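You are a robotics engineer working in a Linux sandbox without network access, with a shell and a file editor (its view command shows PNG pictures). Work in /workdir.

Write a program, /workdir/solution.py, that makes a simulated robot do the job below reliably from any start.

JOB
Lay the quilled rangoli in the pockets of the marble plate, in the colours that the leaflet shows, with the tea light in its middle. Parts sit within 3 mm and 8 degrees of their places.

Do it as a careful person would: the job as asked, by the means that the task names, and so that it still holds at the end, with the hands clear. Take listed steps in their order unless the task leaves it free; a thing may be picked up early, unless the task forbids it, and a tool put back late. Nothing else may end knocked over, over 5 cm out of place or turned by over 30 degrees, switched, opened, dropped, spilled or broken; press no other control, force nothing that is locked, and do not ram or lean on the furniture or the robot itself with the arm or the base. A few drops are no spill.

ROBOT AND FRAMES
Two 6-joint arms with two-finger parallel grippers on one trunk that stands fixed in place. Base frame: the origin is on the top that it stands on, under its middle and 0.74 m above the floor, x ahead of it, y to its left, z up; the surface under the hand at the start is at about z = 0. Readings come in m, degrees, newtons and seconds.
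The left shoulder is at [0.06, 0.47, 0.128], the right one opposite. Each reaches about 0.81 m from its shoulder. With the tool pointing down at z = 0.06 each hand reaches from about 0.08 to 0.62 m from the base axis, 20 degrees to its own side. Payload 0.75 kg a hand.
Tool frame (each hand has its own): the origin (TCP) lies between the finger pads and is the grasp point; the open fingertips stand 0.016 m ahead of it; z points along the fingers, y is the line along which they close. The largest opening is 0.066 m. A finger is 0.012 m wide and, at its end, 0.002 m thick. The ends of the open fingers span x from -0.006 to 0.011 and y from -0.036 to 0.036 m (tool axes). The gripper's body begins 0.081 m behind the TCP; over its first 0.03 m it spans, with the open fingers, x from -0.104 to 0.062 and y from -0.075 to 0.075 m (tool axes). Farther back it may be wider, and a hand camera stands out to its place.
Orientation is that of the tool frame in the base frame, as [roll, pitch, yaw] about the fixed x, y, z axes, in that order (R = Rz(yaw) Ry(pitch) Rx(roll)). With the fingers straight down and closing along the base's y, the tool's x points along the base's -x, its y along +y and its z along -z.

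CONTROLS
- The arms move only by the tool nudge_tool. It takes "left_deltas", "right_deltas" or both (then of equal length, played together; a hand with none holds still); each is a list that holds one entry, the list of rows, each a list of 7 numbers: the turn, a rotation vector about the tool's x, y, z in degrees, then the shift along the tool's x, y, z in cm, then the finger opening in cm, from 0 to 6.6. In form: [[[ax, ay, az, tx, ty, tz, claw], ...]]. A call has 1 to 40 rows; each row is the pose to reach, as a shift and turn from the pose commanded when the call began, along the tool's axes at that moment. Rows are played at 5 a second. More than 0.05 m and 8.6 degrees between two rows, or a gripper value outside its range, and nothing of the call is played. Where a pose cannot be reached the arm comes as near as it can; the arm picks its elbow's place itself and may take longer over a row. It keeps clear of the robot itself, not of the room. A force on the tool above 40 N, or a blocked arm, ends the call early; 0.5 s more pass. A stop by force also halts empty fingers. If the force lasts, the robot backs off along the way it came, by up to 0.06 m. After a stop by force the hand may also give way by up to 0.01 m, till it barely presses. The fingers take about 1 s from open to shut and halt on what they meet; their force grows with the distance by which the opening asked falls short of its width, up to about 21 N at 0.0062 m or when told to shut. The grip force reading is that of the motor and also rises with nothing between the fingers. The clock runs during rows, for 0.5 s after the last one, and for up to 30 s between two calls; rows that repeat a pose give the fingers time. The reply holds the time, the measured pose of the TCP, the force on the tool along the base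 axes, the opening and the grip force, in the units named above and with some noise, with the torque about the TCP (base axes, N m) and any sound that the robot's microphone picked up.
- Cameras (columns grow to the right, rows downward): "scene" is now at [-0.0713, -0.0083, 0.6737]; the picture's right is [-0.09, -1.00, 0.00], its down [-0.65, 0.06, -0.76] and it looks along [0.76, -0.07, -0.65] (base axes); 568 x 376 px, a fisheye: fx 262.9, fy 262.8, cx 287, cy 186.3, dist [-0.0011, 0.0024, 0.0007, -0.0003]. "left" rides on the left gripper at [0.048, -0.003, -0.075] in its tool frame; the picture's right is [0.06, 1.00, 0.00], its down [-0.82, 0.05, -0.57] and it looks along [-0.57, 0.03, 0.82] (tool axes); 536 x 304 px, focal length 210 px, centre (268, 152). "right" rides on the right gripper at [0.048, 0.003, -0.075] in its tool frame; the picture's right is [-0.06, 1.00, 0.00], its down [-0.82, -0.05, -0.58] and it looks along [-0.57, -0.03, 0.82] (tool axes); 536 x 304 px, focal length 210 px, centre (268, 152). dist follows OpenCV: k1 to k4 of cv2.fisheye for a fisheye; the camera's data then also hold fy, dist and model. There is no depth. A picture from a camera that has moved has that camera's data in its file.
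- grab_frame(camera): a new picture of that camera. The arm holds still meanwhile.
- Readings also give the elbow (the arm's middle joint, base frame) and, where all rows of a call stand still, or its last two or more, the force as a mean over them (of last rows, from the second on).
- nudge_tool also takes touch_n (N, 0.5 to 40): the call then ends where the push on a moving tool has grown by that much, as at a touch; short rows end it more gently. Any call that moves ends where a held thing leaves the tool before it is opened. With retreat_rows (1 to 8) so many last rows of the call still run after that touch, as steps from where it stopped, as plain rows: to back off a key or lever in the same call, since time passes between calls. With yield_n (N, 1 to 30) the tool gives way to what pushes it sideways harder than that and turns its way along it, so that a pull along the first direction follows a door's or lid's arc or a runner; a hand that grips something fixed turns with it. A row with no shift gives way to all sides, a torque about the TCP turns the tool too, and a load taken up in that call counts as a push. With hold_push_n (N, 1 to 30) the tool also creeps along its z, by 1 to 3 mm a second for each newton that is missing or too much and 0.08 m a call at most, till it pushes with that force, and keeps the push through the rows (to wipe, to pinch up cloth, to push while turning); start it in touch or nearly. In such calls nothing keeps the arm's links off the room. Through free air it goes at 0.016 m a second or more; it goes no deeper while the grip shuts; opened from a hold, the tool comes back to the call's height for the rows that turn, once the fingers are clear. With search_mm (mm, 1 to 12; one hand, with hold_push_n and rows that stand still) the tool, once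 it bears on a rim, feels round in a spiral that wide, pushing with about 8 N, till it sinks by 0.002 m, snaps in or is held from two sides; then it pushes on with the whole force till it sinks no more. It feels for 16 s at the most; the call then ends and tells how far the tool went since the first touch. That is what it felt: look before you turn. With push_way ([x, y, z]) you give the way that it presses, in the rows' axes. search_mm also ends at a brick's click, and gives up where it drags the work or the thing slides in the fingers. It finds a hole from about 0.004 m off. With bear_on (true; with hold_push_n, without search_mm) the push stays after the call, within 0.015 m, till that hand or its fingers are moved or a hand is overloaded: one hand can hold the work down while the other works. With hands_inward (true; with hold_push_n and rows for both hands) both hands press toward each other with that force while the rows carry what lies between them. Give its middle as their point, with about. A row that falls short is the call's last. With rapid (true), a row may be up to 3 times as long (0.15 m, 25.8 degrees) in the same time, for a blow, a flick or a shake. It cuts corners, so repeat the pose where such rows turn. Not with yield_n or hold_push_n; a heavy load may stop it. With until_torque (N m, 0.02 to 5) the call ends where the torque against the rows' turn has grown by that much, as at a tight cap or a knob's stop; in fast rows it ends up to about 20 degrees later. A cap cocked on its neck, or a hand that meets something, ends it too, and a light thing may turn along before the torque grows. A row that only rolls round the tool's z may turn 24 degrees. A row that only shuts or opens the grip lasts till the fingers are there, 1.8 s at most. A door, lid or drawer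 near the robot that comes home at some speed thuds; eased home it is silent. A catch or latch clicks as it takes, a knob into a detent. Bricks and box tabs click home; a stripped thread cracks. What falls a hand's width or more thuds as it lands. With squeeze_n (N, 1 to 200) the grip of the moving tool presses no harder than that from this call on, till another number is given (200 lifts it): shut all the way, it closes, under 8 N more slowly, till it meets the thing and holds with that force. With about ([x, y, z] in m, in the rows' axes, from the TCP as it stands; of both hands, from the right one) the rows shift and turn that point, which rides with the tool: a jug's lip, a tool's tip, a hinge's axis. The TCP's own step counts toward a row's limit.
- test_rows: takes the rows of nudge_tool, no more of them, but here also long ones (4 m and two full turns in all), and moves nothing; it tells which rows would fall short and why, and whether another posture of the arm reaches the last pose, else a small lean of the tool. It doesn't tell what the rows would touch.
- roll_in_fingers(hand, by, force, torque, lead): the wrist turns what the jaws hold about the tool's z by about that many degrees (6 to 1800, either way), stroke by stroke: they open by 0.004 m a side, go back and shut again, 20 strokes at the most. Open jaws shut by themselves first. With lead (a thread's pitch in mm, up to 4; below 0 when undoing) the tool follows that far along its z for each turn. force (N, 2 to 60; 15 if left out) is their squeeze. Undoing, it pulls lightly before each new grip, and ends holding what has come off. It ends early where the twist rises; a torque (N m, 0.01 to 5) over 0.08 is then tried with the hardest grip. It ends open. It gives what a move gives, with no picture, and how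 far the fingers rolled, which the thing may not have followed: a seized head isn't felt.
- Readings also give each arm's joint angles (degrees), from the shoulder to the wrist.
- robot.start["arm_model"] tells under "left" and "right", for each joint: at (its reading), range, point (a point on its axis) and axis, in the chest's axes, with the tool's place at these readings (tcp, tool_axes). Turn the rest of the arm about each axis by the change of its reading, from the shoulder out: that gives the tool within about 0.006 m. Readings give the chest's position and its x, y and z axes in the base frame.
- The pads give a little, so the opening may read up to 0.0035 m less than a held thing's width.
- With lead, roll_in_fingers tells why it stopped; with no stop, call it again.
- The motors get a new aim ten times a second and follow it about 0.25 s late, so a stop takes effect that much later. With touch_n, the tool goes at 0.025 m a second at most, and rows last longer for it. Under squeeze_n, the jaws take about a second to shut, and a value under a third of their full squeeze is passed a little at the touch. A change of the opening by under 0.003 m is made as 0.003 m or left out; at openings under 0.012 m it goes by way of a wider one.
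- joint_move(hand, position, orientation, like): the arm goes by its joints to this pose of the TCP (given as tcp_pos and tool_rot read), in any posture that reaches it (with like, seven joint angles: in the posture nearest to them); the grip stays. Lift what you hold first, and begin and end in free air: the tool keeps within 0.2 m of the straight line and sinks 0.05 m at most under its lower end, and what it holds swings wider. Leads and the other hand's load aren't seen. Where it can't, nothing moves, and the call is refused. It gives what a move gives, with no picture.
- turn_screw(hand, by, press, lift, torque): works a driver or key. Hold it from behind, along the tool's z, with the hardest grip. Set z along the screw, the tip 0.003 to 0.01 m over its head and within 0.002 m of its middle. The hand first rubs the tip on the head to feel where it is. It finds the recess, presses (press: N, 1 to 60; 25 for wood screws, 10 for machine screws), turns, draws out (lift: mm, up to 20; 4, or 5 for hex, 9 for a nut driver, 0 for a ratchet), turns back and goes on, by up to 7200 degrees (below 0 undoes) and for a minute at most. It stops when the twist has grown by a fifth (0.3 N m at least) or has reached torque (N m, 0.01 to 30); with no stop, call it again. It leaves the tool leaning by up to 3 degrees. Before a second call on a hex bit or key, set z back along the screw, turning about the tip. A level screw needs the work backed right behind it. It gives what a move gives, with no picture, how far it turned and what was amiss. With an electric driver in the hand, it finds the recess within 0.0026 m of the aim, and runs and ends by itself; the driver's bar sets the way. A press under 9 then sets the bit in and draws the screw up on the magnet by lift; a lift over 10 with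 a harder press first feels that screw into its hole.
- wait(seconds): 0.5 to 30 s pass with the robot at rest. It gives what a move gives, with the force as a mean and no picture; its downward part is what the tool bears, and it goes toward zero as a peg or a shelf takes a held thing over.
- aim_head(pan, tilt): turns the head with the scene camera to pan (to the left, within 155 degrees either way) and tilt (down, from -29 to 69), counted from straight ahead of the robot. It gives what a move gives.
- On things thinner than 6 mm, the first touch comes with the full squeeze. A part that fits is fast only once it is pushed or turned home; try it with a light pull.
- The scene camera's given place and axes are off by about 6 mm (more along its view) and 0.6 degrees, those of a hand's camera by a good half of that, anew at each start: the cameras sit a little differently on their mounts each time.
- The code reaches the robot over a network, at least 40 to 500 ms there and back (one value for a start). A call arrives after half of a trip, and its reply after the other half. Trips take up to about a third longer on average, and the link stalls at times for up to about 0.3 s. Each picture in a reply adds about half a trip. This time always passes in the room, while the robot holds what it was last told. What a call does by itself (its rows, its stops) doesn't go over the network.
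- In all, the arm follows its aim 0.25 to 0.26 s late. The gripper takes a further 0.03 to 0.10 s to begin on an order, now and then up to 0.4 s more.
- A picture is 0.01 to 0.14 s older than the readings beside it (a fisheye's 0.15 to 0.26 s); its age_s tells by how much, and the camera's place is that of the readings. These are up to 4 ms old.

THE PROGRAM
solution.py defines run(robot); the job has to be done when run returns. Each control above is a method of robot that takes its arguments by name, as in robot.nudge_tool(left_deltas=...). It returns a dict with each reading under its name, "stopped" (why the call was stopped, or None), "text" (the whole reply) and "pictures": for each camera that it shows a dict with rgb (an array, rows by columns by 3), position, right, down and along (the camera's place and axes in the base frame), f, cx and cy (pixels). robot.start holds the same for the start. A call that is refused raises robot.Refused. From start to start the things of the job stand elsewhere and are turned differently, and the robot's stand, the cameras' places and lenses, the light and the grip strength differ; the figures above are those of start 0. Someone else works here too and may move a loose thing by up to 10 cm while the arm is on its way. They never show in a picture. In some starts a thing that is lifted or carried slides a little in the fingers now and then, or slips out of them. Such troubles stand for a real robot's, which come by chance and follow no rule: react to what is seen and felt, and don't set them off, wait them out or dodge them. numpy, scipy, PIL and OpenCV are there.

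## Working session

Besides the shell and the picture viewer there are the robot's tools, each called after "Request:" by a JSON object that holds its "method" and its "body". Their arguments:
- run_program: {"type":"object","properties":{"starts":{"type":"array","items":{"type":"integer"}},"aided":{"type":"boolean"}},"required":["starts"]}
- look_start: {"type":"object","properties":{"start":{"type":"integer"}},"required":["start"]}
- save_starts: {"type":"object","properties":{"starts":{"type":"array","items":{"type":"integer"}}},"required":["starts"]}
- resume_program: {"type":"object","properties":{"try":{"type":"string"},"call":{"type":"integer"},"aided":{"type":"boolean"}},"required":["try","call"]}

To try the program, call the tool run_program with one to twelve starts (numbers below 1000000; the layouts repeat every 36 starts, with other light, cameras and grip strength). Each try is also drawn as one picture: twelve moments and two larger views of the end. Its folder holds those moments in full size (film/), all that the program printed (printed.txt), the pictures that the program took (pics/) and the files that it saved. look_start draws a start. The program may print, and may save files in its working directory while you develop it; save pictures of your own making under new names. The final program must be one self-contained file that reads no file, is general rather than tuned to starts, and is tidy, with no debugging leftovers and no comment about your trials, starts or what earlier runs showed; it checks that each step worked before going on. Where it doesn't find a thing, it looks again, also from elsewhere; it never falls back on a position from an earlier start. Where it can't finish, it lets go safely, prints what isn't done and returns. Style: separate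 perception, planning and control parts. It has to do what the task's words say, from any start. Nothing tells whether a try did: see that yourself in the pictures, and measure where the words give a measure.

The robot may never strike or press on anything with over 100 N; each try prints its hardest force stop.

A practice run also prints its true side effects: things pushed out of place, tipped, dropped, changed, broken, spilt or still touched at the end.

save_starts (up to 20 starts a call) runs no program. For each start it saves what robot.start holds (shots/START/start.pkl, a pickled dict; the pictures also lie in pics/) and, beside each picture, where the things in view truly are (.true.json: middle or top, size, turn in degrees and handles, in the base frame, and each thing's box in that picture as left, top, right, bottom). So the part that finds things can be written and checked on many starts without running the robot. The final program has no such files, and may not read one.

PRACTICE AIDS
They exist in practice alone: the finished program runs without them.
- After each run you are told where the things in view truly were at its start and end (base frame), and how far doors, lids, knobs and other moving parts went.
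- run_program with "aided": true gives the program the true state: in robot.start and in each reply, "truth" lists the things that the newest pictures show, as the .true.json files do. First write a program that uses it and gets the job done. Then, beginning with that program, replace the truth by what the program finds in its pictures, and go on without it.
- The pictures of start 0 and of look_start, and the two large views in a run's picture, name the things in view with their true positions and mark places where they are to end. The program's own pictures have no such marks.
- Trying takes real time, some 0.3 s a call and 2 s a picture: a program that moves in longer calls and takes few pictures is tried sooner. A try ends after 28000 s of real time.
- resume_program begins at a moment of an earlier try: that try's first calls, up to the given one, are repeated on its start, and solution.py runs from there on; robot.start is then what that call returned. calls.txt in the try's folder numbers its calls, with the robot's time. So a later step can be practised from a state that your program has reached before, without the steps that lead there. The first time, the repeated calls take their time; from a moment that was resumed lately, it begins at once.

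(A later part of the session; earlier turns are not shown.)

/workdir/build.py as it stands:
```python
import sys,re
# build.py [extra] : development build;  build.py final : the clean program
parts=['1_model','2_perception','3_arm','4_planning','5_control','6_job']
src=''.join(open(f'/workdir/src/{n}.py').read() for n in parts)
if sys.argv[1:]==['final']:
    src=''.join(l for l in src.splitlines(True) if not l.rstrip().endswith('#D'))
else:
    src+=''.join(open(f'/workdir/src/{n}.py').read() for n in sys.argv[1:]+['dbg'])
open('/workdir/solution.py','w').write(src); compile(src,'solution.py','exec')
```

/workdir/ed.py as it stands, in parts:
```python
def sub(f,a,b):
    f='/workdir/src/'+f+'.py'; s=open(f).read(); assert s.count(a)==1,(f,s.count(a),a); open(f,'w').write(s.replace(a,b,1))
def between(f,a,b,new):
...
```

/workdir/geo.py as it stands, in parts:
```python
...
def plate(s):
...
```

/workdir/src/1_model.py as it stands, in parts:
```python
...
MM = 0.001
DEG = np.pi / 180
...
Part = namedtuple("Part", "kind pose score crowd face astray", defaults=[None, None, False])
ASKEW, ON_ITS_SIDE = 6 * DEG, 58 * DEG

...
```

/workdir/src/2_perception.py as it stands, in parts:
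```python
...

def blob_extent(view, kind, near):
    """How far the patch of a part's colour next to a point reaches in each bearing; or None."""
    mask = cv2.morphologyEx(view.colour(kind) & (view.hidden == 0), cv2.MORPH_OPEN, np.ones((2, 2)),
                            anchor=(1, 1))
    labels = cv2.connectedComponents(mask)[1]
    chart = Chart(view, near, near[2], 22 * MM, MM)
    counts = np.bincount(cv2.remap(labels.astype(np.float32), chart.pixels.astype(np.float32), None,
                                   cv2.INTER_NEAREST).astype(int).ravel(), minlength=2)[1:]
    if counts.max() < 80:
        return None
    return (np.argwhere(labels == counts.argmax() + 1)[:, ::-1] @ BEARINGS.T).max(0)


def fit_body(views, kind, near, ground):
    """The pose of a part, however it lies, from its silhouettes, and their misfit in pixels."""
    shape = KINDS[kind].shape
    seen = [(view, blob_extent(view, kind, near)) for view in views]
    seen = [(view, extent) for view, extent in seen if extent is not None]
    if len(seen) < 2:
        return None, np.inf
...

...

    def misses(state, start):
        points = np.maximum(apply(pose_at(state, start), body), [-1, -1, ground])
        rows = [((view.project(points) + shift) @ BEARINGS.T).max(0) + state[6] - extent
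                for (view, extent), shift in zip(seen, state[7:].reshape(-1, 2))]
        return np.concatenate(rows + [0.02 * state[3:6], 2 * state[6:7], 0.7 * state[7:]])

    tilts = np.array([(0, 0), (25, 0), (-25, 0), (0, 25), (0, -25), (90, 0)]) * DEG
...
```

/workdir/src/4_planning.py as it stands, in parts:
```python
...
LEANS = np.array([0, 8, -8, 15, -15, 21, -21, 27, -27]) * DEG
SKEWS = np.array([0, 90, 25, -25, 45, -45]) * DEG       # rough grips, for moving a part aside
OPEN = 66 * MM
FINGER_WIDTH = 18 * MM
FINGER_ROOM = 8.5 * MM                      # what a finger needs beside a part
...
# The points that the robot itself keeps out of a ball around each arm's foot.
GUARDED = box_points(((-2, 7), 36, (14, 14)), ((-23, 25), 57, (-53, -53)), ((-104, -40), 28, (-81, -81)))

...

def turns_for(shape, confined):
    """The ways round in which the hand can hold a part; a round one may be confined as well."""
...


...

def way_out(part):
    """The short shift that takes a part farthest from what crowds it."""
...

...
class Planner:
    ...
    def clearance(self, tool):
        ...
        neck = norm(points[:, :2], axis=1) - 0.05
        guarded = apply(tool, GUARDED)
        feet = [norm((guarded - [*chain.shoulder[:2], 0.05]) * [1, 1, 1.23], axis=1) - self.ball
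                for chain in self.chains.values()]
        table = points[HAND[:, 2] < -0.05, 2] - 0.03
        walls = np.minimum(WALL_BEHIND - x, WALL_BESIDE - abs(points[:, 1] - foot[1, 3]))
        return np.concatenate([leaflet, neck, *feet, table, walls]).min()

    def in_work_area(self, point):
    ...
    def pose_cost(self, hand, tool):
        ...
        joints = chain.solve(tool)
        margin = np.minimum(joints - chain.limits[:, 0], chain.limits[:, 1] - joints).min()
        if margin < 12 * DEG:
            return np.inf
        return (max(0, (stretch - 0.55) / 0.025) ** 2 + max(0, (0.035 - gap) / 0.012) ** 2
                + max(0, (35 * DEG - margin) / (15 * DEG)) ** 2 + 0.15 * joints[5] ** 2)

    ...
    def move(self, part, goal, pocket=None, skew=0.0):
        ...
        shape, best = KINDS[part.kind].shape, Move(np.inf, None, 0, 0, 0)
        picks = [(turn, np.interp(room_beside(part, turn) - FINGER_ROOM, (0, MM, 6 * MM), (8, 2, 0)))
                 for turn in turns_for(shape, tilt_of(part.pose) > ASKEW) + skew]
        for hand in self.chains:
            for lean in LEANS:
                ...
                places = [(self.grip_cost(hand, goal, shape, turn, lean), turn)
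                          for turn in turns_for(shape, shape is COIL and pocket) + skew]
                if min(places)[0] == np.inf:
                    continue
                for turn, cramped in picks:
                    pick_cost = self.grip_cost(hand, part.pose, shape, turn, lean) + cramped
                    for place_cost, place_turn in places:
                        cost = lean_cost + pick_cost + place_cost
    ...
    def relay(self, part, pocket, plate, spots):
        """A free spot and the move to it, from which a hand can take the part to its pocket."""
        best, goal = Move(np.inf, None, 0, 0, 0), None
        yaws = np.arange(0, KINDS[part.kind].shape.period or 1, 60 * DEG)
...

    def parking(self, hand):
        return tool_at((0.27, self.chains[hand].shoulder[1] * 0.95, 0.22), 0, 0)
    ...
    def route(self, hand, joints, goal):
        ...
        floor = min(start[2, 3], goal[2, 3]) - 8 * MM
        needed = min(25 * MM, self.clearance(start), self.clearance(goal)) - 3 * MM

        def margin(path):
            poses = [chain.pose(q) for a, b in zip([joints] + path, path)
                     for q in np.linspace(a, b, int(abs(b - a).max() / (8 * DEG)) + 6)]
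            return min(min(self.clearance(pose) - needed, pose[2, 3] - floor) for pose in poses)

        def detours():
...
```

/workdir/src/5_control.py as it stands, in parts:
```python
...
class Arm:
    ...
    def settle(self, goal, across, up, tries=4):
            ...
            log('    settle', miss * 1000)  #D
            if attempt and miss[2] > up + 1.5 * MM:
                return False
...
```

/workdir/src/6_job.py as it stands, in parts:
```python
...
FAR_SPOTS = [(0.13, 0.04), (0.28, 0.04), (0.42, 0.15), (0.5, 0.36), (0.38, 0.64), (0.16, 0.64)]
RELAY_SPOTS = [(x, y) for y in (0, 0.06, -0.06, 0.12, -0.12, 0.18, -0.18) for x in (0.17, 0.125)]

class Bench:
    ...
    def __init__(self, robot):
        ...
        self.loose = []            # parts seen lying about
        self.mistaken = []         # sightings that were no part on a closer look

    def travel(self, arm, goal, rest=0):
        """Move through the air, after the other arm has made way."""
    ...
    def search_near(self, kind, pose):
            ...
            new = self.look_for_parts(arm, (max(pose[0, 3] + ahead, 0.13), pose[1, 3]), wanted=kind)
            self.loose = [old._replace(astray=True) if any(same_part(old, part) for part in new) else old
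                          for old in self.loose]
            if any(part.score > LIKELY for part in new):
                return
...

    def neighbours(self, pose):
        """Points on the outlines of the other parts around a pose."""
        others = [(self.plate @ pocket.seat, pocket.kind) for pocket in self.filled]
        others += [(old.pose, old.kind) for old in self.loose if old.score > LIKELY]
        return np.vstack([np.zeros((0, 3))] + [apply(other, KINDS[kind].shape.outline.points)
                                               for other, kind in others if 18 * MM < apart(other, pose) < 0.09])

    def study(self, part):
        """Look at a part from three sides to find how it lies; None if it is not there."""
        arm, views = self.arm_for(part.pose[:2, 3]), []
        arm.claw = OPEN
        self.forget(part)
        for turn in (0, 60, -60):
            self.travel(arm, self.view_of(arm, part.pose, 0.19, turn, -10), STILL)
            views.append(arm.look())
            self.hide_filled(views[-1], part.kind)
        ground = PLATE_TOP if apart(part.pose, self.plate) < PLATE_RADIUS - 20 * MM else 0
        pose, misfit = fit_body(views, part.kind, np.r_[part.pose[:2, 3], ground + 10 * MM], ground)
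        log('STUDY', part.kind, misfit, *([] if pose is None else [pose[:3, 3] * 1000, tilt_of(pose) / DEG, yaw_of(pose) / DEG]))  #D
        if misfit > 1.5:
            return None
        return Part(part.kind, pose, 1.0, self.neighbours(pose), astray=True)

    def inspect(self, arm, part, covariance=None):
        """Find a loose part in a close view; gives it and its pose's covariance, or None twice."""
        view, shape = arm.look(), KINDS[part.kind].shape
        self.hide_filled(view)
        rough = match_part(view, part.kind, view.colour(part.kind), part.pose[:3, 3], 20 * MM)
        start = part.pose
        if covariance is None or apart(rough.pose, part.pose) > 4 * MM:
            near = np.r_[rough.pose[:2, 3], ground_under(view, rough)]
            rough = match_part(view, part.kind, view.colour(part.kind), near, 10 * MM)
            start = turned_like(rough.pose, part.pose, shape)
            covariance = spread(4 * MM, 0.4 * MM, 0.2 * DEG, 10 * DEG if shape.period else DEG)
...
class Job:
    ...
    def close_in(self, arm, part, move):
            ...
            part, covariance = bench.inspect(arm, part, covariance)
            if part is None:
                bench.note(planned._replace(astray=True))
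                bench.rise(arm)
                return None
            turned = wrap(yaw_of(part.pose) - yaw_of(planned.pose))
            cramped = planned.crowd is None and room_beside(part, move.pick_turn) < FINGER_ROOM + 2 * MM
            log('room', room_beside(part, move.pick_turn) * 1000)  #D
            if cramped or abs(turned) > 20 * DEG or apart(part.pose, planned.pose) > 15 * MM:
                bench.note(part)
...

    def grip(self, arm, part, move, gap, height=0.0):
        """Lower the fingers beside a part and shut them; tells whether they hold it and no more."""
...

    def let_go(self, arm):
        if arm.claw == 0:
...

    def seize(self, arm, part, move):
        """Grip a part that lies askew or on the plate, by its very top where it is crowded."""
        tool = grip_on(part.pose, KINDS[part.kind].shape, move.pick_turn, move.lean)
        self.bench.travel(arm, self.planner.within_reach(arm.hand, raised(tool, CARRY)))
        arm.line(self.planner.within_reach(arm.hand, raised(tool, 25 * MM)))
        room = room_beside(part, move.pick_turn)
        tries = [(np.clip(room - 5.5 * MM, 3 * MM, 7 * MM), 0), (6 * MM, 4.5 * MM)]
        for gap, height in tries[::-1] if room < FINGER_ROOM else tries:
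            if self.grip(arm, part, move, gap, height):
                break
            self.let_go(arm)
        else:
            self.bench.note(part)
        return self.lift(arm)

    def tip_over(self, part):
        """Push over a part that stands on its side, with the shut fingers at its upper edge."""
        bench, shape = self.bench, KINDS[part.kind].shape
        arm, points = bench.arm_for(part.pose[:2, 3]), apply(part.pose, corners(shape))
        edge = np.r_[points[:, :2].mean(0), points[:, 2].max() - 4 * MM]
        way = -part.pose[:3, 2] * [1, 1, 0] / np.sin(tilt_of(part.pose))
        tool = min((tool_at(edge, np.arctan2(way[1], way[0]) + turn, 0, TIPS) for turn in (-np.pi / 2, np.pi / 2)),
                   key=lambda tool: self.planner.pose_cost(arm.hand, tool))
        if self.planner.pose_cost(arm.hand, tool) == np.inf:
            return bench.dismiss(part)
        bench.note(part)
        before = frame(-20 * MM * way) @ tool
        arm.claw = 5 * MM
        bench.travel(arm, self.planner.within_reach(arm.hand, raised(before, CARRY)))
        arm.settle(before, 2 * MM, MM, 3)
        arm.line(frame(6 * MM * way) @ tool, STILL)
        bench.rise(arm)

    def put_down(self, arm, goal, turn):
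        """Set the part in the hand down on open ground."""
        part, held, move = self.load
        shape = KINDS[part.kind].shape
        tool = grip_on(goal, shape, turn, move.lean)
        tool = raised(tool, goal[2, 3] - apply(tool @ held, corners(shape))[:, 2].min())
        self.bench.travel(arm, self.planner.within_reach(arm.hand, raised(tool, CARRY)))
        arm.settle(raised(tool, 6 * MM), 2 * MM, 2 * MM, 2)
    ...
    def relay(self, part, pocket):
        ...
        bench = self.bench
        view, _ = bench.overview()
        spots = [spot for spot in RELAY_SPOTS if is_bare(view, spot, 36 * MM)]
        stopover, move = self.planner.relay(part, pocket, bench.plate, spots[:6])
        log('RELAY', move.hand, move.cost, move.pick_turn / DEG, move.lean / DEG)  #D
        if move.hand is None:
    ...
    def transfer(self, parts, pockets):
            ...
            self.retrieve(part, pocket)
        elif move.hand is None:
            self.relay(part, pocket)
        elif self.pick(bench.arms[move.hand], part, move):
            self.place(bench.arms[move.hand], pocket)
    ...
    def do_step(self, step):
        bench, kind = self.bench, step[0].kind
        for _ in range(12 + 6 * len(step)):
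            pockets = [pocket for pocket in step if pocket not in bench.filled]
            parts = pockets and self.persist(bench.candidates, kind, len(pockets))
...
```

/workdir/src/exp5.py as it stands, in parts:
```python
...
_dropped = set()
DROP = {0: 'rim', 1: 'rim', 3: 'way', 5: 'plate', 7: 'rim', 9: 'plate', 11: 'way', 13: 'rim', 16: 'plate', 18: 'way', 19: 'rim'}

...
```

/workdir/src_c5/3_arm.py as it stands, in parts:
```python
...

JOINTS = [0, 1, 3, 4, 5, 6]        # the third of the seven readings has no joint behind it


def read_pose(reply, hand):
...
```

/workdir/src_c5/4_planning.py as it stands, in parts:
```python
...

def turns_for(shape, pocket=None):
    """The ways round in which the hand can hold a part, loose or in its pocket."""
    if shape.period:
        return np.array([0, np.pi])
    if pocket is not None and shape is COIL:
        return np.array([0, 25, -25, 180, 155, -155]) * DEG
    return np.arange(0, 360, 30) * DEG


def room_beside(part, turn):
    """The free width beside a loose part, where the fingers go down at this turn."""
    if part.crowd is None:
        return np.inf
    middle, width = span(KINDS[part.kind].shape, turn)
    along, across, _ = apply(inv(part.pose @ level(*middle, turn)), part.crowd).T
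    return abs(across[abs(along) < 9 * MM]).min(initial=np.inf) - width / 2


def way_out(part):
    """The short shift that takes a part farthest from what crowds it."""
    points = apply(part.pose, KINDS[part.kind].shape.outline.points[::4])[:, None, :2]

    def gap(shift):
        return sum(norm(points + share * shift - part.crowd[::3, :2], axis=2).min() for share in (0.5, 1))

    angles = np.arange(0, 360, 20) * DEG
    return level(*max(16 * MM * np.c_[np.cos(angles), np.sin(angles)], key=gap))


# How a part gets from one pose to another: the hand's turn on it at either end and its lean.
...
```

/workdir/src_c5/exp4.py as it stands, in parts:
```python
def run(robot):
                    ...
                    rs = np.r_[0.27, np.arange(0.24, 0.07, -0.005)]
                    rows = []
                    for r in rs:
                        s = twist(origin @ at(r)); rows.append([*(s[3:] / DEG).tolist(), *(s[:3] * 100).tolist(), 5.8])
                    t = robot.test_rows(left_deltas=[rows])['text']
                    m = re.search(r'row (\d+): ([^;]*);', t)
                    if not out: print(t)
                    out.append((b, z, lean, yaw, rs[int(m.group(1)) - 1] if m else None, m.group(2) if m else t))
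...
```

View /workdir/v/a.png

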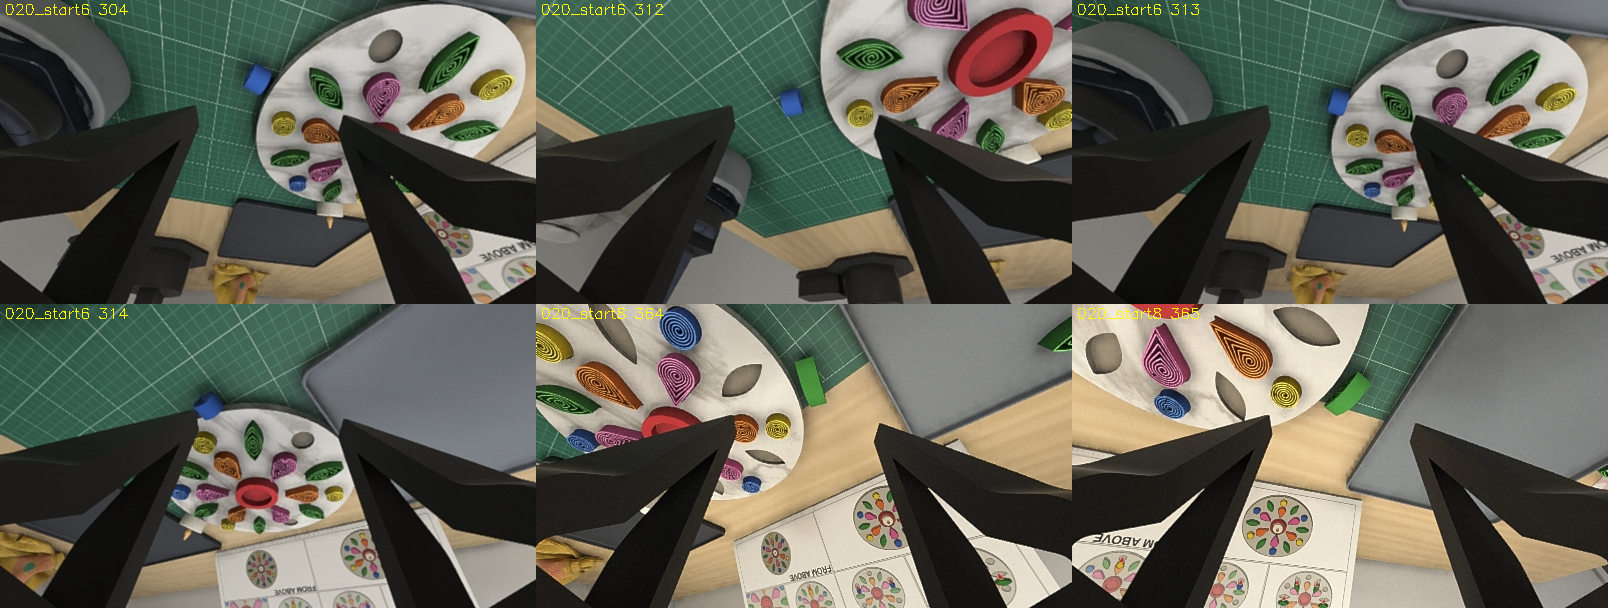

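```bash
cd /workdir && cat > e63.py <<'E'
from ed import *
# --- the ball around the foot is judged on the pose that the robot believes in
sub('4_planning','''        guarded = apply(tool, GUARDED)
        feet = [norm((guarded - [*chain.shoulder[:2], 0.05]) * [1, 1, 1.23], axis=1) - self.ball
                for chain in self.chains.values()]
''','')
sub('4_planning','[leaflet, neck, *feet, table, walls]).min()\n','''[leaflet, neck, table, walls]).min()

    def foot_gap(self, chain, joints):
        """How far the hand is from the ball around the arm's foot, as the robot reckons it."""
        points = apply(chain.pose(joints - chain.errors[:6]), GUARDED) - [*chain.shoulder[:2], 0.05]
        return norm(points * [1, 1, 1.23], axis=1).min() - self.ball
''')
sub('4_planning','box_points(((-2, 7), 36, (14, 14)), ((-23, 25), 57, (-53, -53))','box_points(((-2, 7), 40, (14, 14)), ((-23, 25), 61, (-53, -53))')
sub('4_planning','''        if margin < 12 * DEG:
''','''        gap = min(gap, self.foot_gap(chain, joints))
        if margin < 12 * DEG or gap < CLEARANCE:
''')
sub('4_planning','''        needed = min(25 * MM, self.clearance(start), self.clearance(goal)) - 3 * MM

        def margin(path):
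            poses = [chain.pose(q) for a, b in zip([joints] + path, path)
                     for q in np.linspace(a, b, int(abs(b - a).max() / (8 * DEG)) + 6)]
            return min(min(self.clearance(pose) - needed, pose[2, 3] - floor) for pose in poses)
''','''
        def gap(angles):
            return min(self.clearance(chain.pose(angles)), self.foot_gap(chain, angles))

        needed = min(25 * MM, gap(joints), gap(end)) - 3 * MM

        def margin(path):
            return min(min(gap(angles) - needed, chain.pose(angles)[2, 3] - floor)
                       for a, b in zip([joints] + path, path)
                       for angles in np.linspace(a, b, int(abs(b - a).max() / (8 * DEG)) + 6))
''')
# --- choice of grips
sub('4_planning','SKEWS = np.array([0, 90, 25, -25, 45, -45]) * DEG       # rough grips, for moving a part aside\n',
 '# Turns of the hand on a long part that will do for moving it aside, and their costs.\nSKEWS = [(0, 0), (25 * DEG, 1.5), (-25 * DEG, 1.5), (90 * DEG, 2.5), (45 * DEG, 3), (-45 * DEG, 3)]\n')
between('4_planning','def turns_for(','def way_out(','''def turns_for(shape, pocket=None):
    """The ways round in which the hand can hold a part, loose or in its pocket."""
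    if shape.period:
        return np.array([0, np.pi])
    if pocket is not None and shape is COIL:
        return np.array([0, 25, -25, 180, 155, -155]) * DEG
    return np.arange(0, 360, 30) * DEG


def room_beside(part, turn):
    """The free width beside a loose part, where the fingers go down at this turn."""
    if part.crowd is None:
        return np.inf
    shape = KINDS[part.kind].shape
    along, across, _ = (apply(inv(grip_on(part.pose, shape, turn, 0)), part.crowd) - PADS).T
    return abs(across[abs(along) < FINGER_WIDTH / 2]).min(initial=np.inf) - span(shape, turn)[1] / 2


def slant(part, turn):
    """The sine of the angle between a tilted part's sides and the pads that close at this turn."""
    return abs(level(yaw=yaw_of(part.pose) + turn)[:3, 1] @ part.pose[:3, 2])


def finger_cost(part, turn):
    cramped = np.interp(room_beside(part, turn) - FINGER_ROOM, (0, MM, 6 * MM), (8, 2, 0))
    return cramped + (slant(part, turn) / 0.25) ** 2


''')
sub('4_planning','''        picks = [(turn, np.interp(room_beside(part, turn) - FINGER_ROOM, (0, MM, 6 * MM), (8, 2, 0)))
                 for turn in turns_for(shape, tilt_of(part.pose) > ASKEW) + skew]
''','''        picks = [(turn, finger_cost(part, turn)) for turn in turns_for(shape) + skew]
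''')
sub('4_planning','turns_for(shape, shape is COIL and pocket) + skew','turns_for(shape, pocket) + skew')
sub('4_planning','''                for turn, cramped in picks:
                    pick_cost = self.grip_cost(hand, part.pose, shape, turn, lean) + cramped
''','''                for turn, awkward in picks:
                    pick_cost = self.grip_cost(hand, part.pose, shape, turn, lean) + awkward
''')
between('4_planning','        best, goal = Move(np.inf, None, 0, 0, 0), None','    def parking(','''        period, best, goal = KINDS[part.kind].shape.period, Move(np.inf, None, 0, 0, 0), None
        stopovers = [Part(part.kind, level(*spot, 0, yaw), part.score)
                     for spot, yaw in product(spots, np.arange(0, period or 1, 60 * DEG))]
        for (skew, penalty), between in product(SKEWS if period else SKEWS[:1], stopovers):
            if penalty < best.cost:
                first = self.move(part, between.pose, skew=skew)
                if first.cost + penalty < best.cost:
                    cost = first.cost + penalty + self.move(between, plate @ pocket.seat, pocket).cost
                    if cost < best.cost:
                        best, goal = first._replace(cost=cost), between.pose
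        return goal, best

    def easiest(self, hand, tools, height=0.0):
        """The least awkward of some tool poses, judged that much higher; None if none will do."""
        costs = [self.pose_cost(hand, raised(tool, height)) for tool in tools]
        return tools[np.argmin(costs)] if min(costs, default=np.inf) < np.inf else None

    def tipping(self, hand, part, spots):
        """Tool poses that pinch a part on its side by its faces, and hold it aslant on a spot."""
        shape = KINDS[part.kind].shape
        edge = np.r_[apply(part.pose, [0, 0, shape.height / 2])[:2],
                     apply(part.pose, corners(shape))[:, 2].max() - 4.5 * MM]
        facing = np.arctan2(part.pose[1, 2], part.pose[0, 2])
        pinch = self.easiest(hand, [tool_at(edge, facing + turn, 0, TIPS) for turn in (-np.pi / 2, np.pi / 2)])
        if pinch is None:
            return None, None
        side = np.sign(pinch[:3, 1] @ part.pose[:3, 2])
        roll = frame(TIPS, (-side * TIPPING, 0, 0)) @ frame(-TIPS)
        ways = np.reshape(spots, (-1, 2)) - self.chains[hand].shoulder[:2]
        slanted = [tool_at((*spot, 12 * MM), np.arctan2(way[1], way[0]) - side * np.pi / 2, 0, TIPS) @ roll
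                   for spot, way in zip(spots, ways)]
        return pinch, self.easiest(hand, slanted, 30 * MM)

''')
sub('4_planning','OPEN = 66 * MM\n','TIPPING = 47 * DEG                          # slant at which a part falls from its side onto its face\nOPEN = 66 * MM\n')
sub('5_control','if attempt and miss[2] > up + 1.5 * MM:','if miss[2] > up + (1.5 if attempt else 3.5) * MM:')
sub('1_model','ASKEW, ON_ITS_SIDE = 6 * DEG, 58 * DEG','ASKEW, ON_ITS_SIDE = 11 * DEG, 58 * DEG')

# --- silhouettes that something cuts short
between('2_perception','def blob_extent(','def fit_body(','''def blob_extent(view, kind, near):
    """How far the patch of a part's colour next to a point reaches in each of the bearings,
    and whether it may go on out of sight there; None if there is no such patch."""
    labels = cv2.connectedComponents(view.colour(kind) & (view.hidden == 0), connectivity=4)[1]
    pixels = Chart(view, near, near[2], 22 * MM, MM).pixels.astype(np.float32)
    around = cv2.remap(labels.astype(np.float32), pixels, None, cv2.INTER_NEAREST)
    counts = np.bincount(around.astype(int).ravel(), minlength=2)[1:]
    if counts.max() < 80:
        return None
    patch = np.argwhere(labels == counts.argmax() + 1)[:, ::-1]
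    outermost = patch[(patch @ BEARINGS.T).argmax(0)]
    return (outermost * BEARINGS).sum(1), ~view.visible(outermost + 2.5 * BEARINGS)[0]


''')
sub('2_perception','''        rows = [((view.project(points) + shift) @ BEARINGS.T).max(0) + state[6] - extent
                for (view, extent), shift in zip(seen, state[7:].reshape(-1, 2))]
        return np.concatenate(rows + [0.02 * state[3:6], 2 * state[6:7], 0.7 * state[7:]])
''','''        rows = []
        for (view, (extent, cut)), shift in zip(seen, state[7:].reshape(-1, 2)):
            beyond = ((view.project(points) + shift) @ BEARINGS.T).max(0) + state[6] - extent
            rows.append(np.where(cut, np.minimum(beyond, 0), beyond))
        return np.concatenate(rows + [0.02 * state[3:6], 2 * state[6:7], 0.7 * state[7:]])
''')
sub('2_perception','''    seen = [(view, blob_extent(view, kind, near)) for view in views]
    seen = [(view, extent) for view, extent in seen if extent is not None]
''','''    seen = [(view, blob_extent(view, kind, near)) for view in views]
    seen = [(view, blob) for view, blob in seen if blob and blob[1].mean() < 0.6]
''')

between('6_job','    def neighbours(','    def inspect(','''    def neighbours(self, pose):
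        """Points on the upper edges of the other parts around a pose."""
        others = [(self.plate @ pocket.seat, KINDS[pocket.kind].shape) for pocket in self.filled]
        others += [(old.pose, KINDS[old.kind].shape) for old in self.loose if old.score > LIKELY]
        edges = [apply(other, shape.outline.points + [0, 0, shape.height])
                 for other, shape in others if 18 * MM < apart(other, pose) < 0.09]
        return np.vstack([self.snags, *edges])

    def study(self, part):
        """Look at a part from three sides to find how it lies; None if that does not show."""
        arm, views = self.arm_for(part.pose[:2, 3]), []
        arm.claw = OPEN
        self.forget(part)
        if part.kind == "tea light":            # it has no colour to go by
            return part if part.score == 1 else None
        for turn in (0, 60, -60):
            self.travel(arm, self.view_of(arm, part.pose, 0.19, turn, -10), STILL)
            views.append(arm.look())
            self.hide_filled(views[-1], part.kind)
        ground = PLATE_TOP if apart(part.pose, self.plate) < PLATE_RADIUS - 20 * MM else 0
        pose, misfit = fit_body(views, part.kind, np.r_[part.pose[:2, 3], ground + 10 * MM], ground)
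        log('STUDY', part.kind, misfit, *([] if pose is None else [pose[:3, 3] * 1000, tilt_of(pose) / DEG, yaw_of(pose) / DEG]))  #D
        if misfit > 1.2:
            return None
        crowd = np.vstack([self.neighbours(pose), apply(self.plate, PLATE_RIM.points)])
        tips = apply(grip_on(pose, KINDS[part.kind].shape, 0, 0), TIPS)[2]
        return Part(part.kind, pose, 1.0, crowd[crowd[:, 2] > tips - 2 * MM], astray=True)

    def bare_spots(self):
        view, _ = self.overview()
        return [spot for spot in RELAY_SPOTS if is_bare(view, spot, 36 * MM)][:6]

''')
sub('6_job','''        self.mistaken = []         # sightings that were no part on a closer look
''','''        self.mistaken = []         # sightings that were no part on a closer look
        self.snags = np.zeros((0, 3))          # where fingers went down in vain
''')
sub('6_job','''            self.loose = [old._replace(astray=True) if any(same_part(old, part) for part in new) else old
                          for old in self.loose]
''','''            for part in new:
                self.note(part._replace(astray=kind != "tea light"))
''')
between('6_job','    def grip(','    def let_go(','''    def pinch(self, arm, tool, widths, gap):
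        """Lower the fingers and shut them; tells whether they hold a thing between these widths."""
        arm.claw = min(max(widths) + 2 * gap, OPEN)
        arm.settle(raised(tool, 12 * MM), gap / 4, 3 * MM, 3)
        if arm.settle(tool, 1.2 * MM, 0.7 * MM):
            arm.set_claw(0)
        log('grip', arm.opening * 1000, twist(inv(tool) @ arm.pose) * U)  #D
        return arm.holding and min(widths) - 3.5 * MM < arm.opening < max(widths) + 1.5 * MM

    def grip(self, arm, part, move, gap, height=0.0):
        """Take hold of a part, with this gap beside it for the open fingers; tells whether it did."""
        shape, turn = KINDS[part.kind].shape, move.pick_turn
        middle, width = span(shape, turn)
        tool = raised(grip_on(part.pose, shape, turn, move.lean), height)
        if self.pinch(arm, tool, (span(shape, 0)[1], width + shape.height * slant(part, turn)), gap):
            held = inv(arm.pose) @ part.pose
            held[1, 3] -= apply(held, middle + [0, 0, shape.grip])[1]        # the fingers centre it
            self.load = Load(part, held, move)
        return self.load is not None

    def descend(self, arm, tool):
        """Bring the hand down to a little above a pose."""
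        self.bench.travel(arm, self.planner.within_reach(arm.hand, raised(tool, CARRY)))
        arm.line(self.planner.within_reach(arm.hand, raised(tool, 25 * MM)))

''')
between('6_job','    def seize(','    def put_down(','''    def seize(self, arm, part, move):
        """Grip a part that lies askew or on the plate, by its very top where it is crowded."""
        bench, shape = self.bench, KINDS[part.kind].shape
        tool, room = grip_on(part.pose, shape, move.pick_turn, move.lean), room_beside(part, move.pick_turn)
        lowest = max(TRAY_RIM + MM - apply(tool, TIPS)[2], 0)
        tries = [(np.clip(room - 5.5 * MM, 3 * MM, 7 * MM), lowest), (6 * MM, max(4.5 * MM, lowest + 2 * MM))]
        self.descend(arm, tool)
        for gap, height in tries[::-1] if room < FINGER_ROOM else tries:
            if self.grip(arm, part, move, gap, height):
                break
            self.let_go(arm)
        else:
            beside = np.array([0, span(shape, move.pick_turn)[1] / 2 + 5 * MM, 0])
            bench.snags = np.vstack([bench.snags, apply(tool, [PADS + beside, PADS - beside])])
            bench.note(part)
        return self.lift(arm)

    def tip_over(self, part):
        """Take a part that stands on its side to a bare spot, and let it fall on its underside."""
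        bench, shape = self.bench, KINDS[part.kind].shape
        arm = bench.arm_for(part.pose[:2, 3])
        pinch, slanted = self.planner.tipping(arm.hand, part, bench.bare_spots())
        if slanted is None:
            return bench.dismiss(part)
        self.descend(arm, pinch)
        if not self.pinch(arm, pinch, [shape.height], 8 * MM):
            self.let_go(arm)
            bench.note(part)
            return bench.rise(arm)
        slanted = raised(slanted, 2 * MM - apply(slanted @ inv(arm.pose) @ part.pose, corners(shape))[:, 2].min())
        bench.rise(arm, CARRY + 20 * MM)
        self.descend(arm, raised(slanted, 20 * MM))
        arm.line(raised(slanted, 8 * MM), STILL)
        arm.line(slanted, STILL, touching=True)
        arm.set_claw(arm.opening + 6 * MM)
        arm.line(arm.pose @ frame((0, 0, -35 * MM)))
        bench.note(Part(part.kind, level(*apply(slanted, TIPS)[:2]), 1.0, astray=True))
        bench.rise(arm, CARRY + 20 * MM)

''')
sub('6_job','''        view, _ = bench.overview()
        spots = [spot for spot in RELAY_SPOTS if is_bare(view, spot, 36 * MM)]
        stopover, move = self.planner.relay(part, pocket, bench.plate, spots[:6])
''','''        stopover, move = self.planner.relay(part, pocket, bench.plate, bench.bare_spots())
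''')
sub('6_job','''        if part is None:
            bench.dismiss(stray, LIKELY)
            if stray.score > LIKELY:
                bench.search_near(stray.kind, stray.pose)
        elif tilt_of(part.pose) > ON_ITS_SIDE:
            self.tip_over(part)
        elif tilt_of(part.pose) > ASKEW or part.pose[2, 3] > TRAY_FLOOR + 3 * MM:
''','''        if part is None:
            bench.dismiss(stray, LIKELY)
            if stray.score > LIKELY:
                bench.search_near(stray.kind, stray.pose)
        elif tilt_of(part.pose) > ON_ITS_SIDE:
            self.tip_over(part)
        elif tilt_of(part.pose) > ASKEW or part.pose[2, 3] > TRAY_FLOOR + 3 * MM:
''')
sub('6_job','''        elif move.hand is None:
            self.relay(part, pocket)
''','''        elif move.hand is None or (room_beside(part, move.pick_turn) < FINGER_ROOM
                                   and apart(part.pose, bench.plate) < PLATE_RADIUS + 30 * MM):
            self.relay(part, pocket)
''')
sub('6_job','''        bench, kind = self.bench, step[0].kind
''','''        bench, kind = self.bench, step[0].kind
        bench.snags = bench.snags[:0]
''')
sub('6_job','for _ in range(12 + 6 * len(step)):','for _ in range(12 + 4 * len(step)):')
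E
python3 e63.py && python3 build.py exp3 exp5 && cat > t47.py <<'E'
import pickle,sys
from replay import *
exec(''.join(open(f'src/{n}.py').read() for n in ['1_model','2_perception','3_arm','4_planning','5_control']))
start,C=pickle.load(open('runs/019_start33/log.pkl','rb'))
ch={h:Chain(start,h) for h in('left','right')}; P=Planner(ch)
for i,c in enumerate(C):
    if isinstance(c[2],dict) and 'out of reach' in c[2]['text']:
        r=c[2]; q=ch['left'].solve(read_pose(r,'left'),np.array(r['left_joint angles'])[JOINTS]*DEG)
        print(i,P.foot_gap(ch['left'],q)*1000,r['left_grip_width'],[r[k] for k in r if 'out of reach' in k])
import time
for hand in ch:
  for yaw in (0,70,160):
    t=time.time()
    p=Part('green leaf',level(0.33,0.19 if hand=='left' else -0.19,0.0094,yaw*DEG)@frame(turn=(np.pi/2,0,0))@level(z=-0.0075),1.0)
    a,b=P.tipping(hand,p,[(0.17,0),(0.125,0),(0.17,0.06),(0.125,-0.06)])
    q=ch[hand].solve(b); print(hand,(q/DEG).round(), abs(twist(inv(b)@ch[hand].pose(q))).max().round(4),(b@inv(a)@p.pose)[:3,2].round(2), b[:3,3].round(3), P.clearance(b).round(3))
t=time.time(); p=Part('green leaf',level(0.178,0.518,0,82*DEG),1.0)
print(P.relay(p,POCKETS[7],level(0.284,0.061,0.014,0),[(0.17,0),(0.125,0),(0.17,0.06),(0.125,-0.06),(0.125,0.06),(0.125,0.12)])[1],time.time()-t)
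E
python3 t47.py
```

```text
381 8.818680580281555 0.0658 ["row 8 (row 8: the arm would meet the robot's body; short by 0.003 m and 0.0 degrees)"]
422 8.827845462344165 0.0358 ["row 2 (row 2: the arm would meet the robot's body; short by 0.005 m and 5.0 degrees)"]
left [ 74.  10. 139.  -2. -15.  91.] 0.0 [ 0.18 -0.66  0.73] [0.17  0.072 0.023] -0.017
left [ 76.  10. 139.   2. -15. -92.] 0.0 [ 0.18 -0.66  0.73] [0.164 0.071 0.023] -0.017
left [ 76.  10. 139.   2. -15. -92.] 0.0 [ 0.18 -0.66  0.73] [0.164 0.071 0.023] -0.017
right [ 82.   8. 141.   2. -16. -92.] 0.0 [0.11 0.67 0.73] [ 0.12  -0.071  0.023] -0.017
right [ 82.   8. 141.   2. -16. -92.] 0.0 [0.11 0.67 0.73] [ 0.12  -0.071  0.023] -0.017
right [ 78.  24. 112.  -6.  -4.  96.] 0.0 [0.14 0.67 0.73] [0.171 0.048 0.023] -0.017
Move(cost=np.float64(10.556487510720208), hand='left', pick_turn=np.float64(-0.7853981633974483), place_turn=np.float64(-0.7853981633974483), lean=np.float64(0.3665191429188092)) 16.472418069839478
```

```bash
cd /workdir && cat > e64.py <<'E'
from ed import *
sub('4_planning','''        margin = np.minimum(joints - chain.limits[:, 0], chain.limits[:, 1] - joints).min()
''','''        margin = min(*(joints - chain.limits[:, 0]), *(chain.limits[:, 1] - joints), joints[WRIST_BEND])
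''')
sub('3_arm','JOINTS = [0, 1, 3, 4, 5, 6]        # the third of the seven readings has no joint behind it\n',
'JOINTS = [0, 1, 3, 4, 5, 6]        # the third of the seven readings has no joint behind it\nWRIST_BEND = 4                     # with this joint straight, the wrist is singular\n')
between('4_planning','        ways = np.reshape(spots','    def parking(','''        slanted = [tool_at((*spot, 16 * MM), yaw, 0, TIPS) @ roll
                   for spot, yaw in product(spots, np.arange(0, 360, 30) * DEG)]
        slanted = [tool for tool in slanted
                   if norm(apply(tool, HAND)[:, :2] - plate[:2, 3], axis=1).min() > PLATE_RADIUS]
        return pinch, self.easiest(hand, slanted, 28 * MM)

''')
sub('4_planning','def tipping(self, hand, part, spots):','def tipping(self, hand, part, plate, spots):')
sub('6_job','tipping(arm.hand, part, bench.bare_spots())','tipping(arm.hand, part, bench.plate, bench.bare_spots())')
E
python3 e64.py; sed -i 's/a,b=P.tipping(hand,p,\[(0.17,0),(0.125,0),(0.17,0.06),(0.125,-0.06)\])/a,b=P.tipping(hand,p,level(0.3,0.02,0.014),[(0.125,0),(0.125,0.06),(0.125,-0.06),(0.17,0.12),(0.125,0.12),(0.17,-0.12)]); print(P.pose_cost(hand,raised(b,0.028)), b[:3,2].round(2))/; /^t=time.time(); p=Part/,$d' t47.py; echo "print((ch['left'].limits/DEG).round().tolist())" >> t47.py; python3 t47.py; ls start0/pics
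```

```text
381 8.818680580281555 0.0658 ["row 8 (row 8: the arm would meet the robot's body; short by 0.003 m and 0.0 degrees)"]
422 8.827845462344165 0.0358 ["row 2 (row 2: the arm would meet the robot's body; short by 0.005 m and 5.0 degrees)"]
3.52089887667858 [ 0.   -0.73 -0.68]
left [ 59.   3. 147. 120.  25. -54.] 0.0 [ 0.   -0.68  0.73] [0.173 0.132 0.027] -0.013
3.2865902968372867 [ 0.37 -0.63 -0.68]
left [  94.    2.  149. -116.   27.   53.] 0.0 [ 0.34 -0.59  0.73] [0.117 0.129 0.027] -0.013
3.2865902968372867 [ 0.37 -0.63 -0.68]
left [  94.    2.  149. -116.   27.   53.] 0.0 [ 0.34 -0.59  0.73] [0.117 0.129 0.027] -0.013
3.869977629132768 [-0.37  0.63 -0.68]
right [ 49.  11. 135.  75.  46. 138.] 0.0 [-0.34  0.59  0.73] [ 0.173 -0.132  0.027] -0.013
3.869977629132768 [-0.37  0.63 -0.68]
right [ 49.  11. 135.  75.  46. 138.] 0.0 [-0.34  0.59  0.73] [ 0.173 -0.132  0.027] -0.013
2.8220265795418897 [-0.37  0.63 -0.68]
right [ 48.  11. 134.  74.  46. -42.] 0.0 [-0.34  0.59  0.73] [ 0.178 -0.129  0.027] -0.013
[[-175.0, 175.0], [-104.0, 70.0], [2.0, 178.0], [-175.0, 175.0], [-105.0, 126.0], [-175.0, 175.0]]
000_left.json
000_left.png
000_right.json
000_right.png
000_scene.json
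000_scene.png
```

View /workdir/runs/019_start1/film.png

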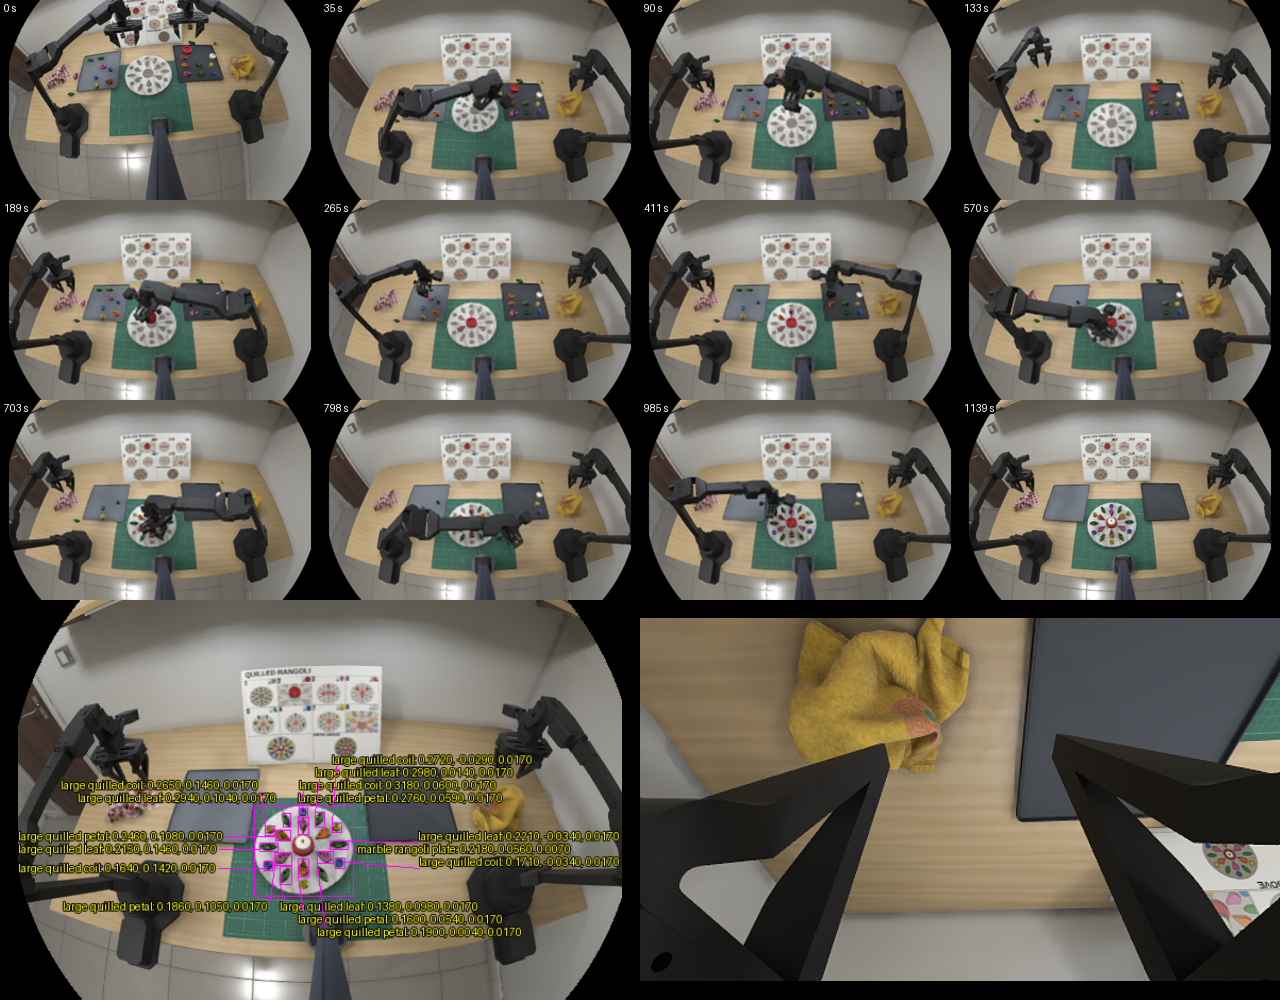

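```bash
cd /workdir && cat > e65.py <<'E'
from ed import *
sub('4_planning','+ 0.15 * joints[5] ** 2)','+ 0.5 * joints[3] ** 2 + 0.15 * joints[5] ** 2)')
sub('6_job','for x in (0.17, 0.125)]','for x in (0.17, 0.125, 0.38)]')
E
python3 e65.py; python3 t47.py | grep -v short
python3 - <<'E'
s=open('/workdir/src/exp5.py').read()
s=s.replace("DROP = {0: 'rim', 1: 'rim', 3: 'way', 5: 'plate', 7: 'rim', 9: 'plate', 11: 'way', 13: 'rim', 16: 'plate', 18: 'way', 19: 'rim'}",
"""DROP = {0: 'way', 1: 'rim', 2: 'plate', 7: 'rim', 8: 'rim', 9: 'plate', 13: 'rim', 14: 'plate'}
STEPS[:] = [STEPS[0], STEPS[1][:2], STEPS[3][:3], STEPS[4][:2]]


class Enough(BaseException): pass


_do = Job.do
def do(self):
    try: _do(self)
    except Enough: pass
Job.do = do
_tr = Job.transfer
def tr(self, *a):
    if len(CALLS) > 800: raise Enough
    return _tr(self, *a)
Job.transfer = tr
Bench.review = lambda self: (_ for _ in ()).throw(Enough())""")
open('/workdir/src/exp5.py','w').write(s)
E
python3 build.py exp3 exp5
```

```text
4.0952626032756685 [ 0.73 -0.   -0.68]
left [  98.   19.  120.  -54.   63. -136.] 0.0 [ 0.68 -0.    0.73] [0.158 0.123 0.027] -0.013
4.7241643773985995 [-0.37 -0.63 -0.68]
left [ 56.   7. 141.  83.  41. 135.] 0.0 [-0.34 -0.59  0.73] [0.128 0.132 0.027] -0.013
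4.7241643773985995 [-0.37 -0.63 -0.68]
left [ 56.   7. 141.  83.  41. 135.] 0.0 [-0.34 -0.59  0.73] [0.128 0.132 0.027] -0.013
4.604197169484208 [-0.37  0.63 -0.68]
right [ 49.  11. 135.  75.  46. 138.] 0.0 [-0.34  0.59  0.73] [ 0.173 -0.132  0.027] -0.013
4.604197169484208 [-0.37  0.63 -0.68]
right [ 49.  11. 135.  75.  46. 138.] 0.0 [-0.34  0.59  0.73] [ 0.173 -0.132  0.027] -0.013
3.5431562453634404 [-0.37  0.63 -0.68]
right [ 48.  11. 134.  74.  46. -42.] 0.0 [-0.34  0.59  0.73] [ 0.178 -0.129  0.027] -0.013
[[-175.0, 175.0], [-104.0, 70.0], [2.0, 178.0], [-175.0, 175.0], [-105.0, 126.0], [-175.0, 175.0]]
```

Request:
{"method": "run_program", "body": {"starts": [8,9], "aided": true}}

```text
start 8: the program ran to its end; ended at 1491 s after 743 calls; force stops 0; side effects: none; picture: runs/021_start8/film.png
truly, at the start (base frame, m): marble rangoli plate middle [0.313, 0.055, 0.007], turned -94.0 degrees; large quilled petal middle [0.351, 0.423, 0.012], turned 35.0 degrees; large quilled leaf middle [0.348, 0.49, 0.008], turned 86.0 degrees; large quilled coil middle [0.389, 0.259, 0.012], turned 84.0 degrees; large quilled petal middle [0.274, 0.259, 0.012], turned -93.0 degrees; large quilled leaf middle [0.446, 0.335, 0.012], turned -93.0 degrees; large quilled coil middle [0.383, 0.32, 0.012], turned -125.0 degrees; large quilled petal middle [0.274, 0.335, 0.012], turned -76.0 degrees; large quilled leaf middle [0.446, 0.411, 0.012], turned 83.0 degrees; large quilled coil middle [0.342, 0.266, 0.012], turned 3.0 degrees; large quilled petal middle [0.331, -0.169, 0.012], turned 101.0 degrees; large quilled leaf middle [0.274, -0.245, 0.012], turned -80.0 degrees; large quilled coil middle [0.331, -0.321, 0.012], turned -90.0 degrees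; large quilled petal middle [0.274, -0.169, 0.012], turned 95.0 degrees; large quilled leaf middle [0.331, -0.245, 0.012], turned -88.0 degrees; large quilled coil middle [0.274, -0.321, 0.012], turned -96.0 degrees
truly, at the end (base frame, m): marble rangoli plate middle [0.313, 0.055, 0.007], turned -94.0 degrees; large quilled petal middle [0.288, 0.107, 0.017], turned 116.0 degrees; large quilled leaf middle [0.348, 0.49, 0.008], turned 86.0 degrees; large quilled coil middle [0.268, 0.146, 0.017], turned 17.0 degrees; large quilled petal middle [0.274, 0.259, 0.012], turned -93.0 degrees; large quilled leaf middle [0.446, 0.335, 0.012], turned -93.0 degrees; large quilled coil middle [0.383, 0.32, 0.012], turned -125.0 degrees; large quilled petal middle [0.372, 0.05, 0.017], turned -4.0 degrees; large quilled leaf middle [0.446, 0.411, 0.012], turned 83.0 degrees; large quilled coil middle [0.342, 0.266, 0.012], turned 3.0 degrees; large quilled petal middle [0.331, -0.169, 0.012], turned 101.0 degrees; large quilled leaf middle [0.32, 0.145, 0.017], turned -94.0 degrees; large quilled coil middle [0.331, -0.321, 0.012], turned -90.0 degrees; large quilled petal middle [0.274, -0.169, 0.012], turned 95.0 degrees; large quilled leaf middle [0.394, 0.095, 0.017], turned 27.0 degrees; large quilled coil middle [0.414, 0.048, 0.017], turned 9.0 degrees
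Not laid: pink petal, orange petal, orange petal, orange petal, green leaf, green leaf, green leaf, blue coil, yellow coil, yellow coil, yellow coil, tea light
cpu 173 calls 743 views 137 MB 267

start 9: the program ran to its end; ended at 1311 s after 686 calls; force stops 0; side effects: none; picture: runs/021_start9/film.png
truly, at the start (base frame, m): marble rangoli plate middle [0.272, 0.006, 0.007], turned -93.0 degrees; large quilled petal middle [0.283, 0.308, 0.012], turned -121.0 degrees; large quilled leaf middle [0.304, 0.451, 0.008], turned -178.0 degrees; large quilled coil middle [0.339, 0.209, 0.012], turned 84.0 degrees; large quilled petal middle [0.224, 0.209, 0.012], turned -93.0 degrees; large quilled leaf middle [0.396, 0.285, 0.012], turned -93.0 degrees; large quilled coil middle [0.282, 0.246, 0.012], turned -179.0 degrees; large quilled petal middle [0.344, 0.293, 0.012], turned -96.0 degrees; large quilled leaf middle [0.396, 0.361, 0.012], turned 83.0 degrees; large quilled coil middle [0.229, 0.371, 0.012], turned 125.0 degrees; large quilled petal middle [0.281, -0.219, 0.012], turned 101.0 degrees; large quilled leaf middle [0.224, -0.295, 0.012], turned -80.0 degrees; large quilled coil middle [0.281, -0.371, 0.012], turned -90.0 degrees; large quilled petal middle [0.224, -0.219, 0.012], turned 95.0 degrees; large quilled leaf middle [0.281, -0.295, 0.012], turned -88.0 degrees; large quilled coil middle [0.224, -0.371, 0.012], turned -96.0 degrees
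truly, at the end (base frame, m): marble rangoli plate middle [0.272, 0.006, 0.007], turned -93.0 degrees; large quilled petal middle [0.246, 0.058, 0.017], turned 118.0 degrees; large quilled leaf middle [0.277, 0.096, 0.017], turned 87.0 degrees; large quilled coil middle [0.338, 0.211, 0.012], turned 84.0 degrees; large quilled petal middle [0.223, 0.212, 0.012], turned -94.0 degrees; large quilled leaf middle [0.396, 0.287, 0.012], turned -93.0 degrees; large quilled coil middle [0.281, 0.248, 0.012], turned -179.0 degrees; large quilled petal middle [0.331, 0.003, 0.017], turned -3.0 degrees; large quilled leaf middle [0.396, 0.363, 0.012], turned 82.0 degrees; large quilled coil middle [0.227, 0.096, 0.017], turned -55.0 degrees; large quilled petal middle [0.281, -0.219, 0.012], turned 101.0 degrees; large quilled leaf middle [0.352, 0.047, 0.017], turned 27.0 degrees; large quilled coil middle [0.281, -0.371, 0.012], turned -90.0 degrees; large quilled petal middle [0.224, -0.219, 0.012], turned 95.0 degrees; large quilled leaf middle [0.197, 0.056, 0.017], turned -33.0 degrees; large quilled coil middle [0.373, 0.0, 0.017], turned -154.0 degrees
Not laid: pink petal, orange petal, orange petal, orange petal, green leaf, green leaf, green leaf, blue coil, yellow coil, yellow coil, yellow coil, tea light
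cpu 162 calls 686 views 140 MB 266
```

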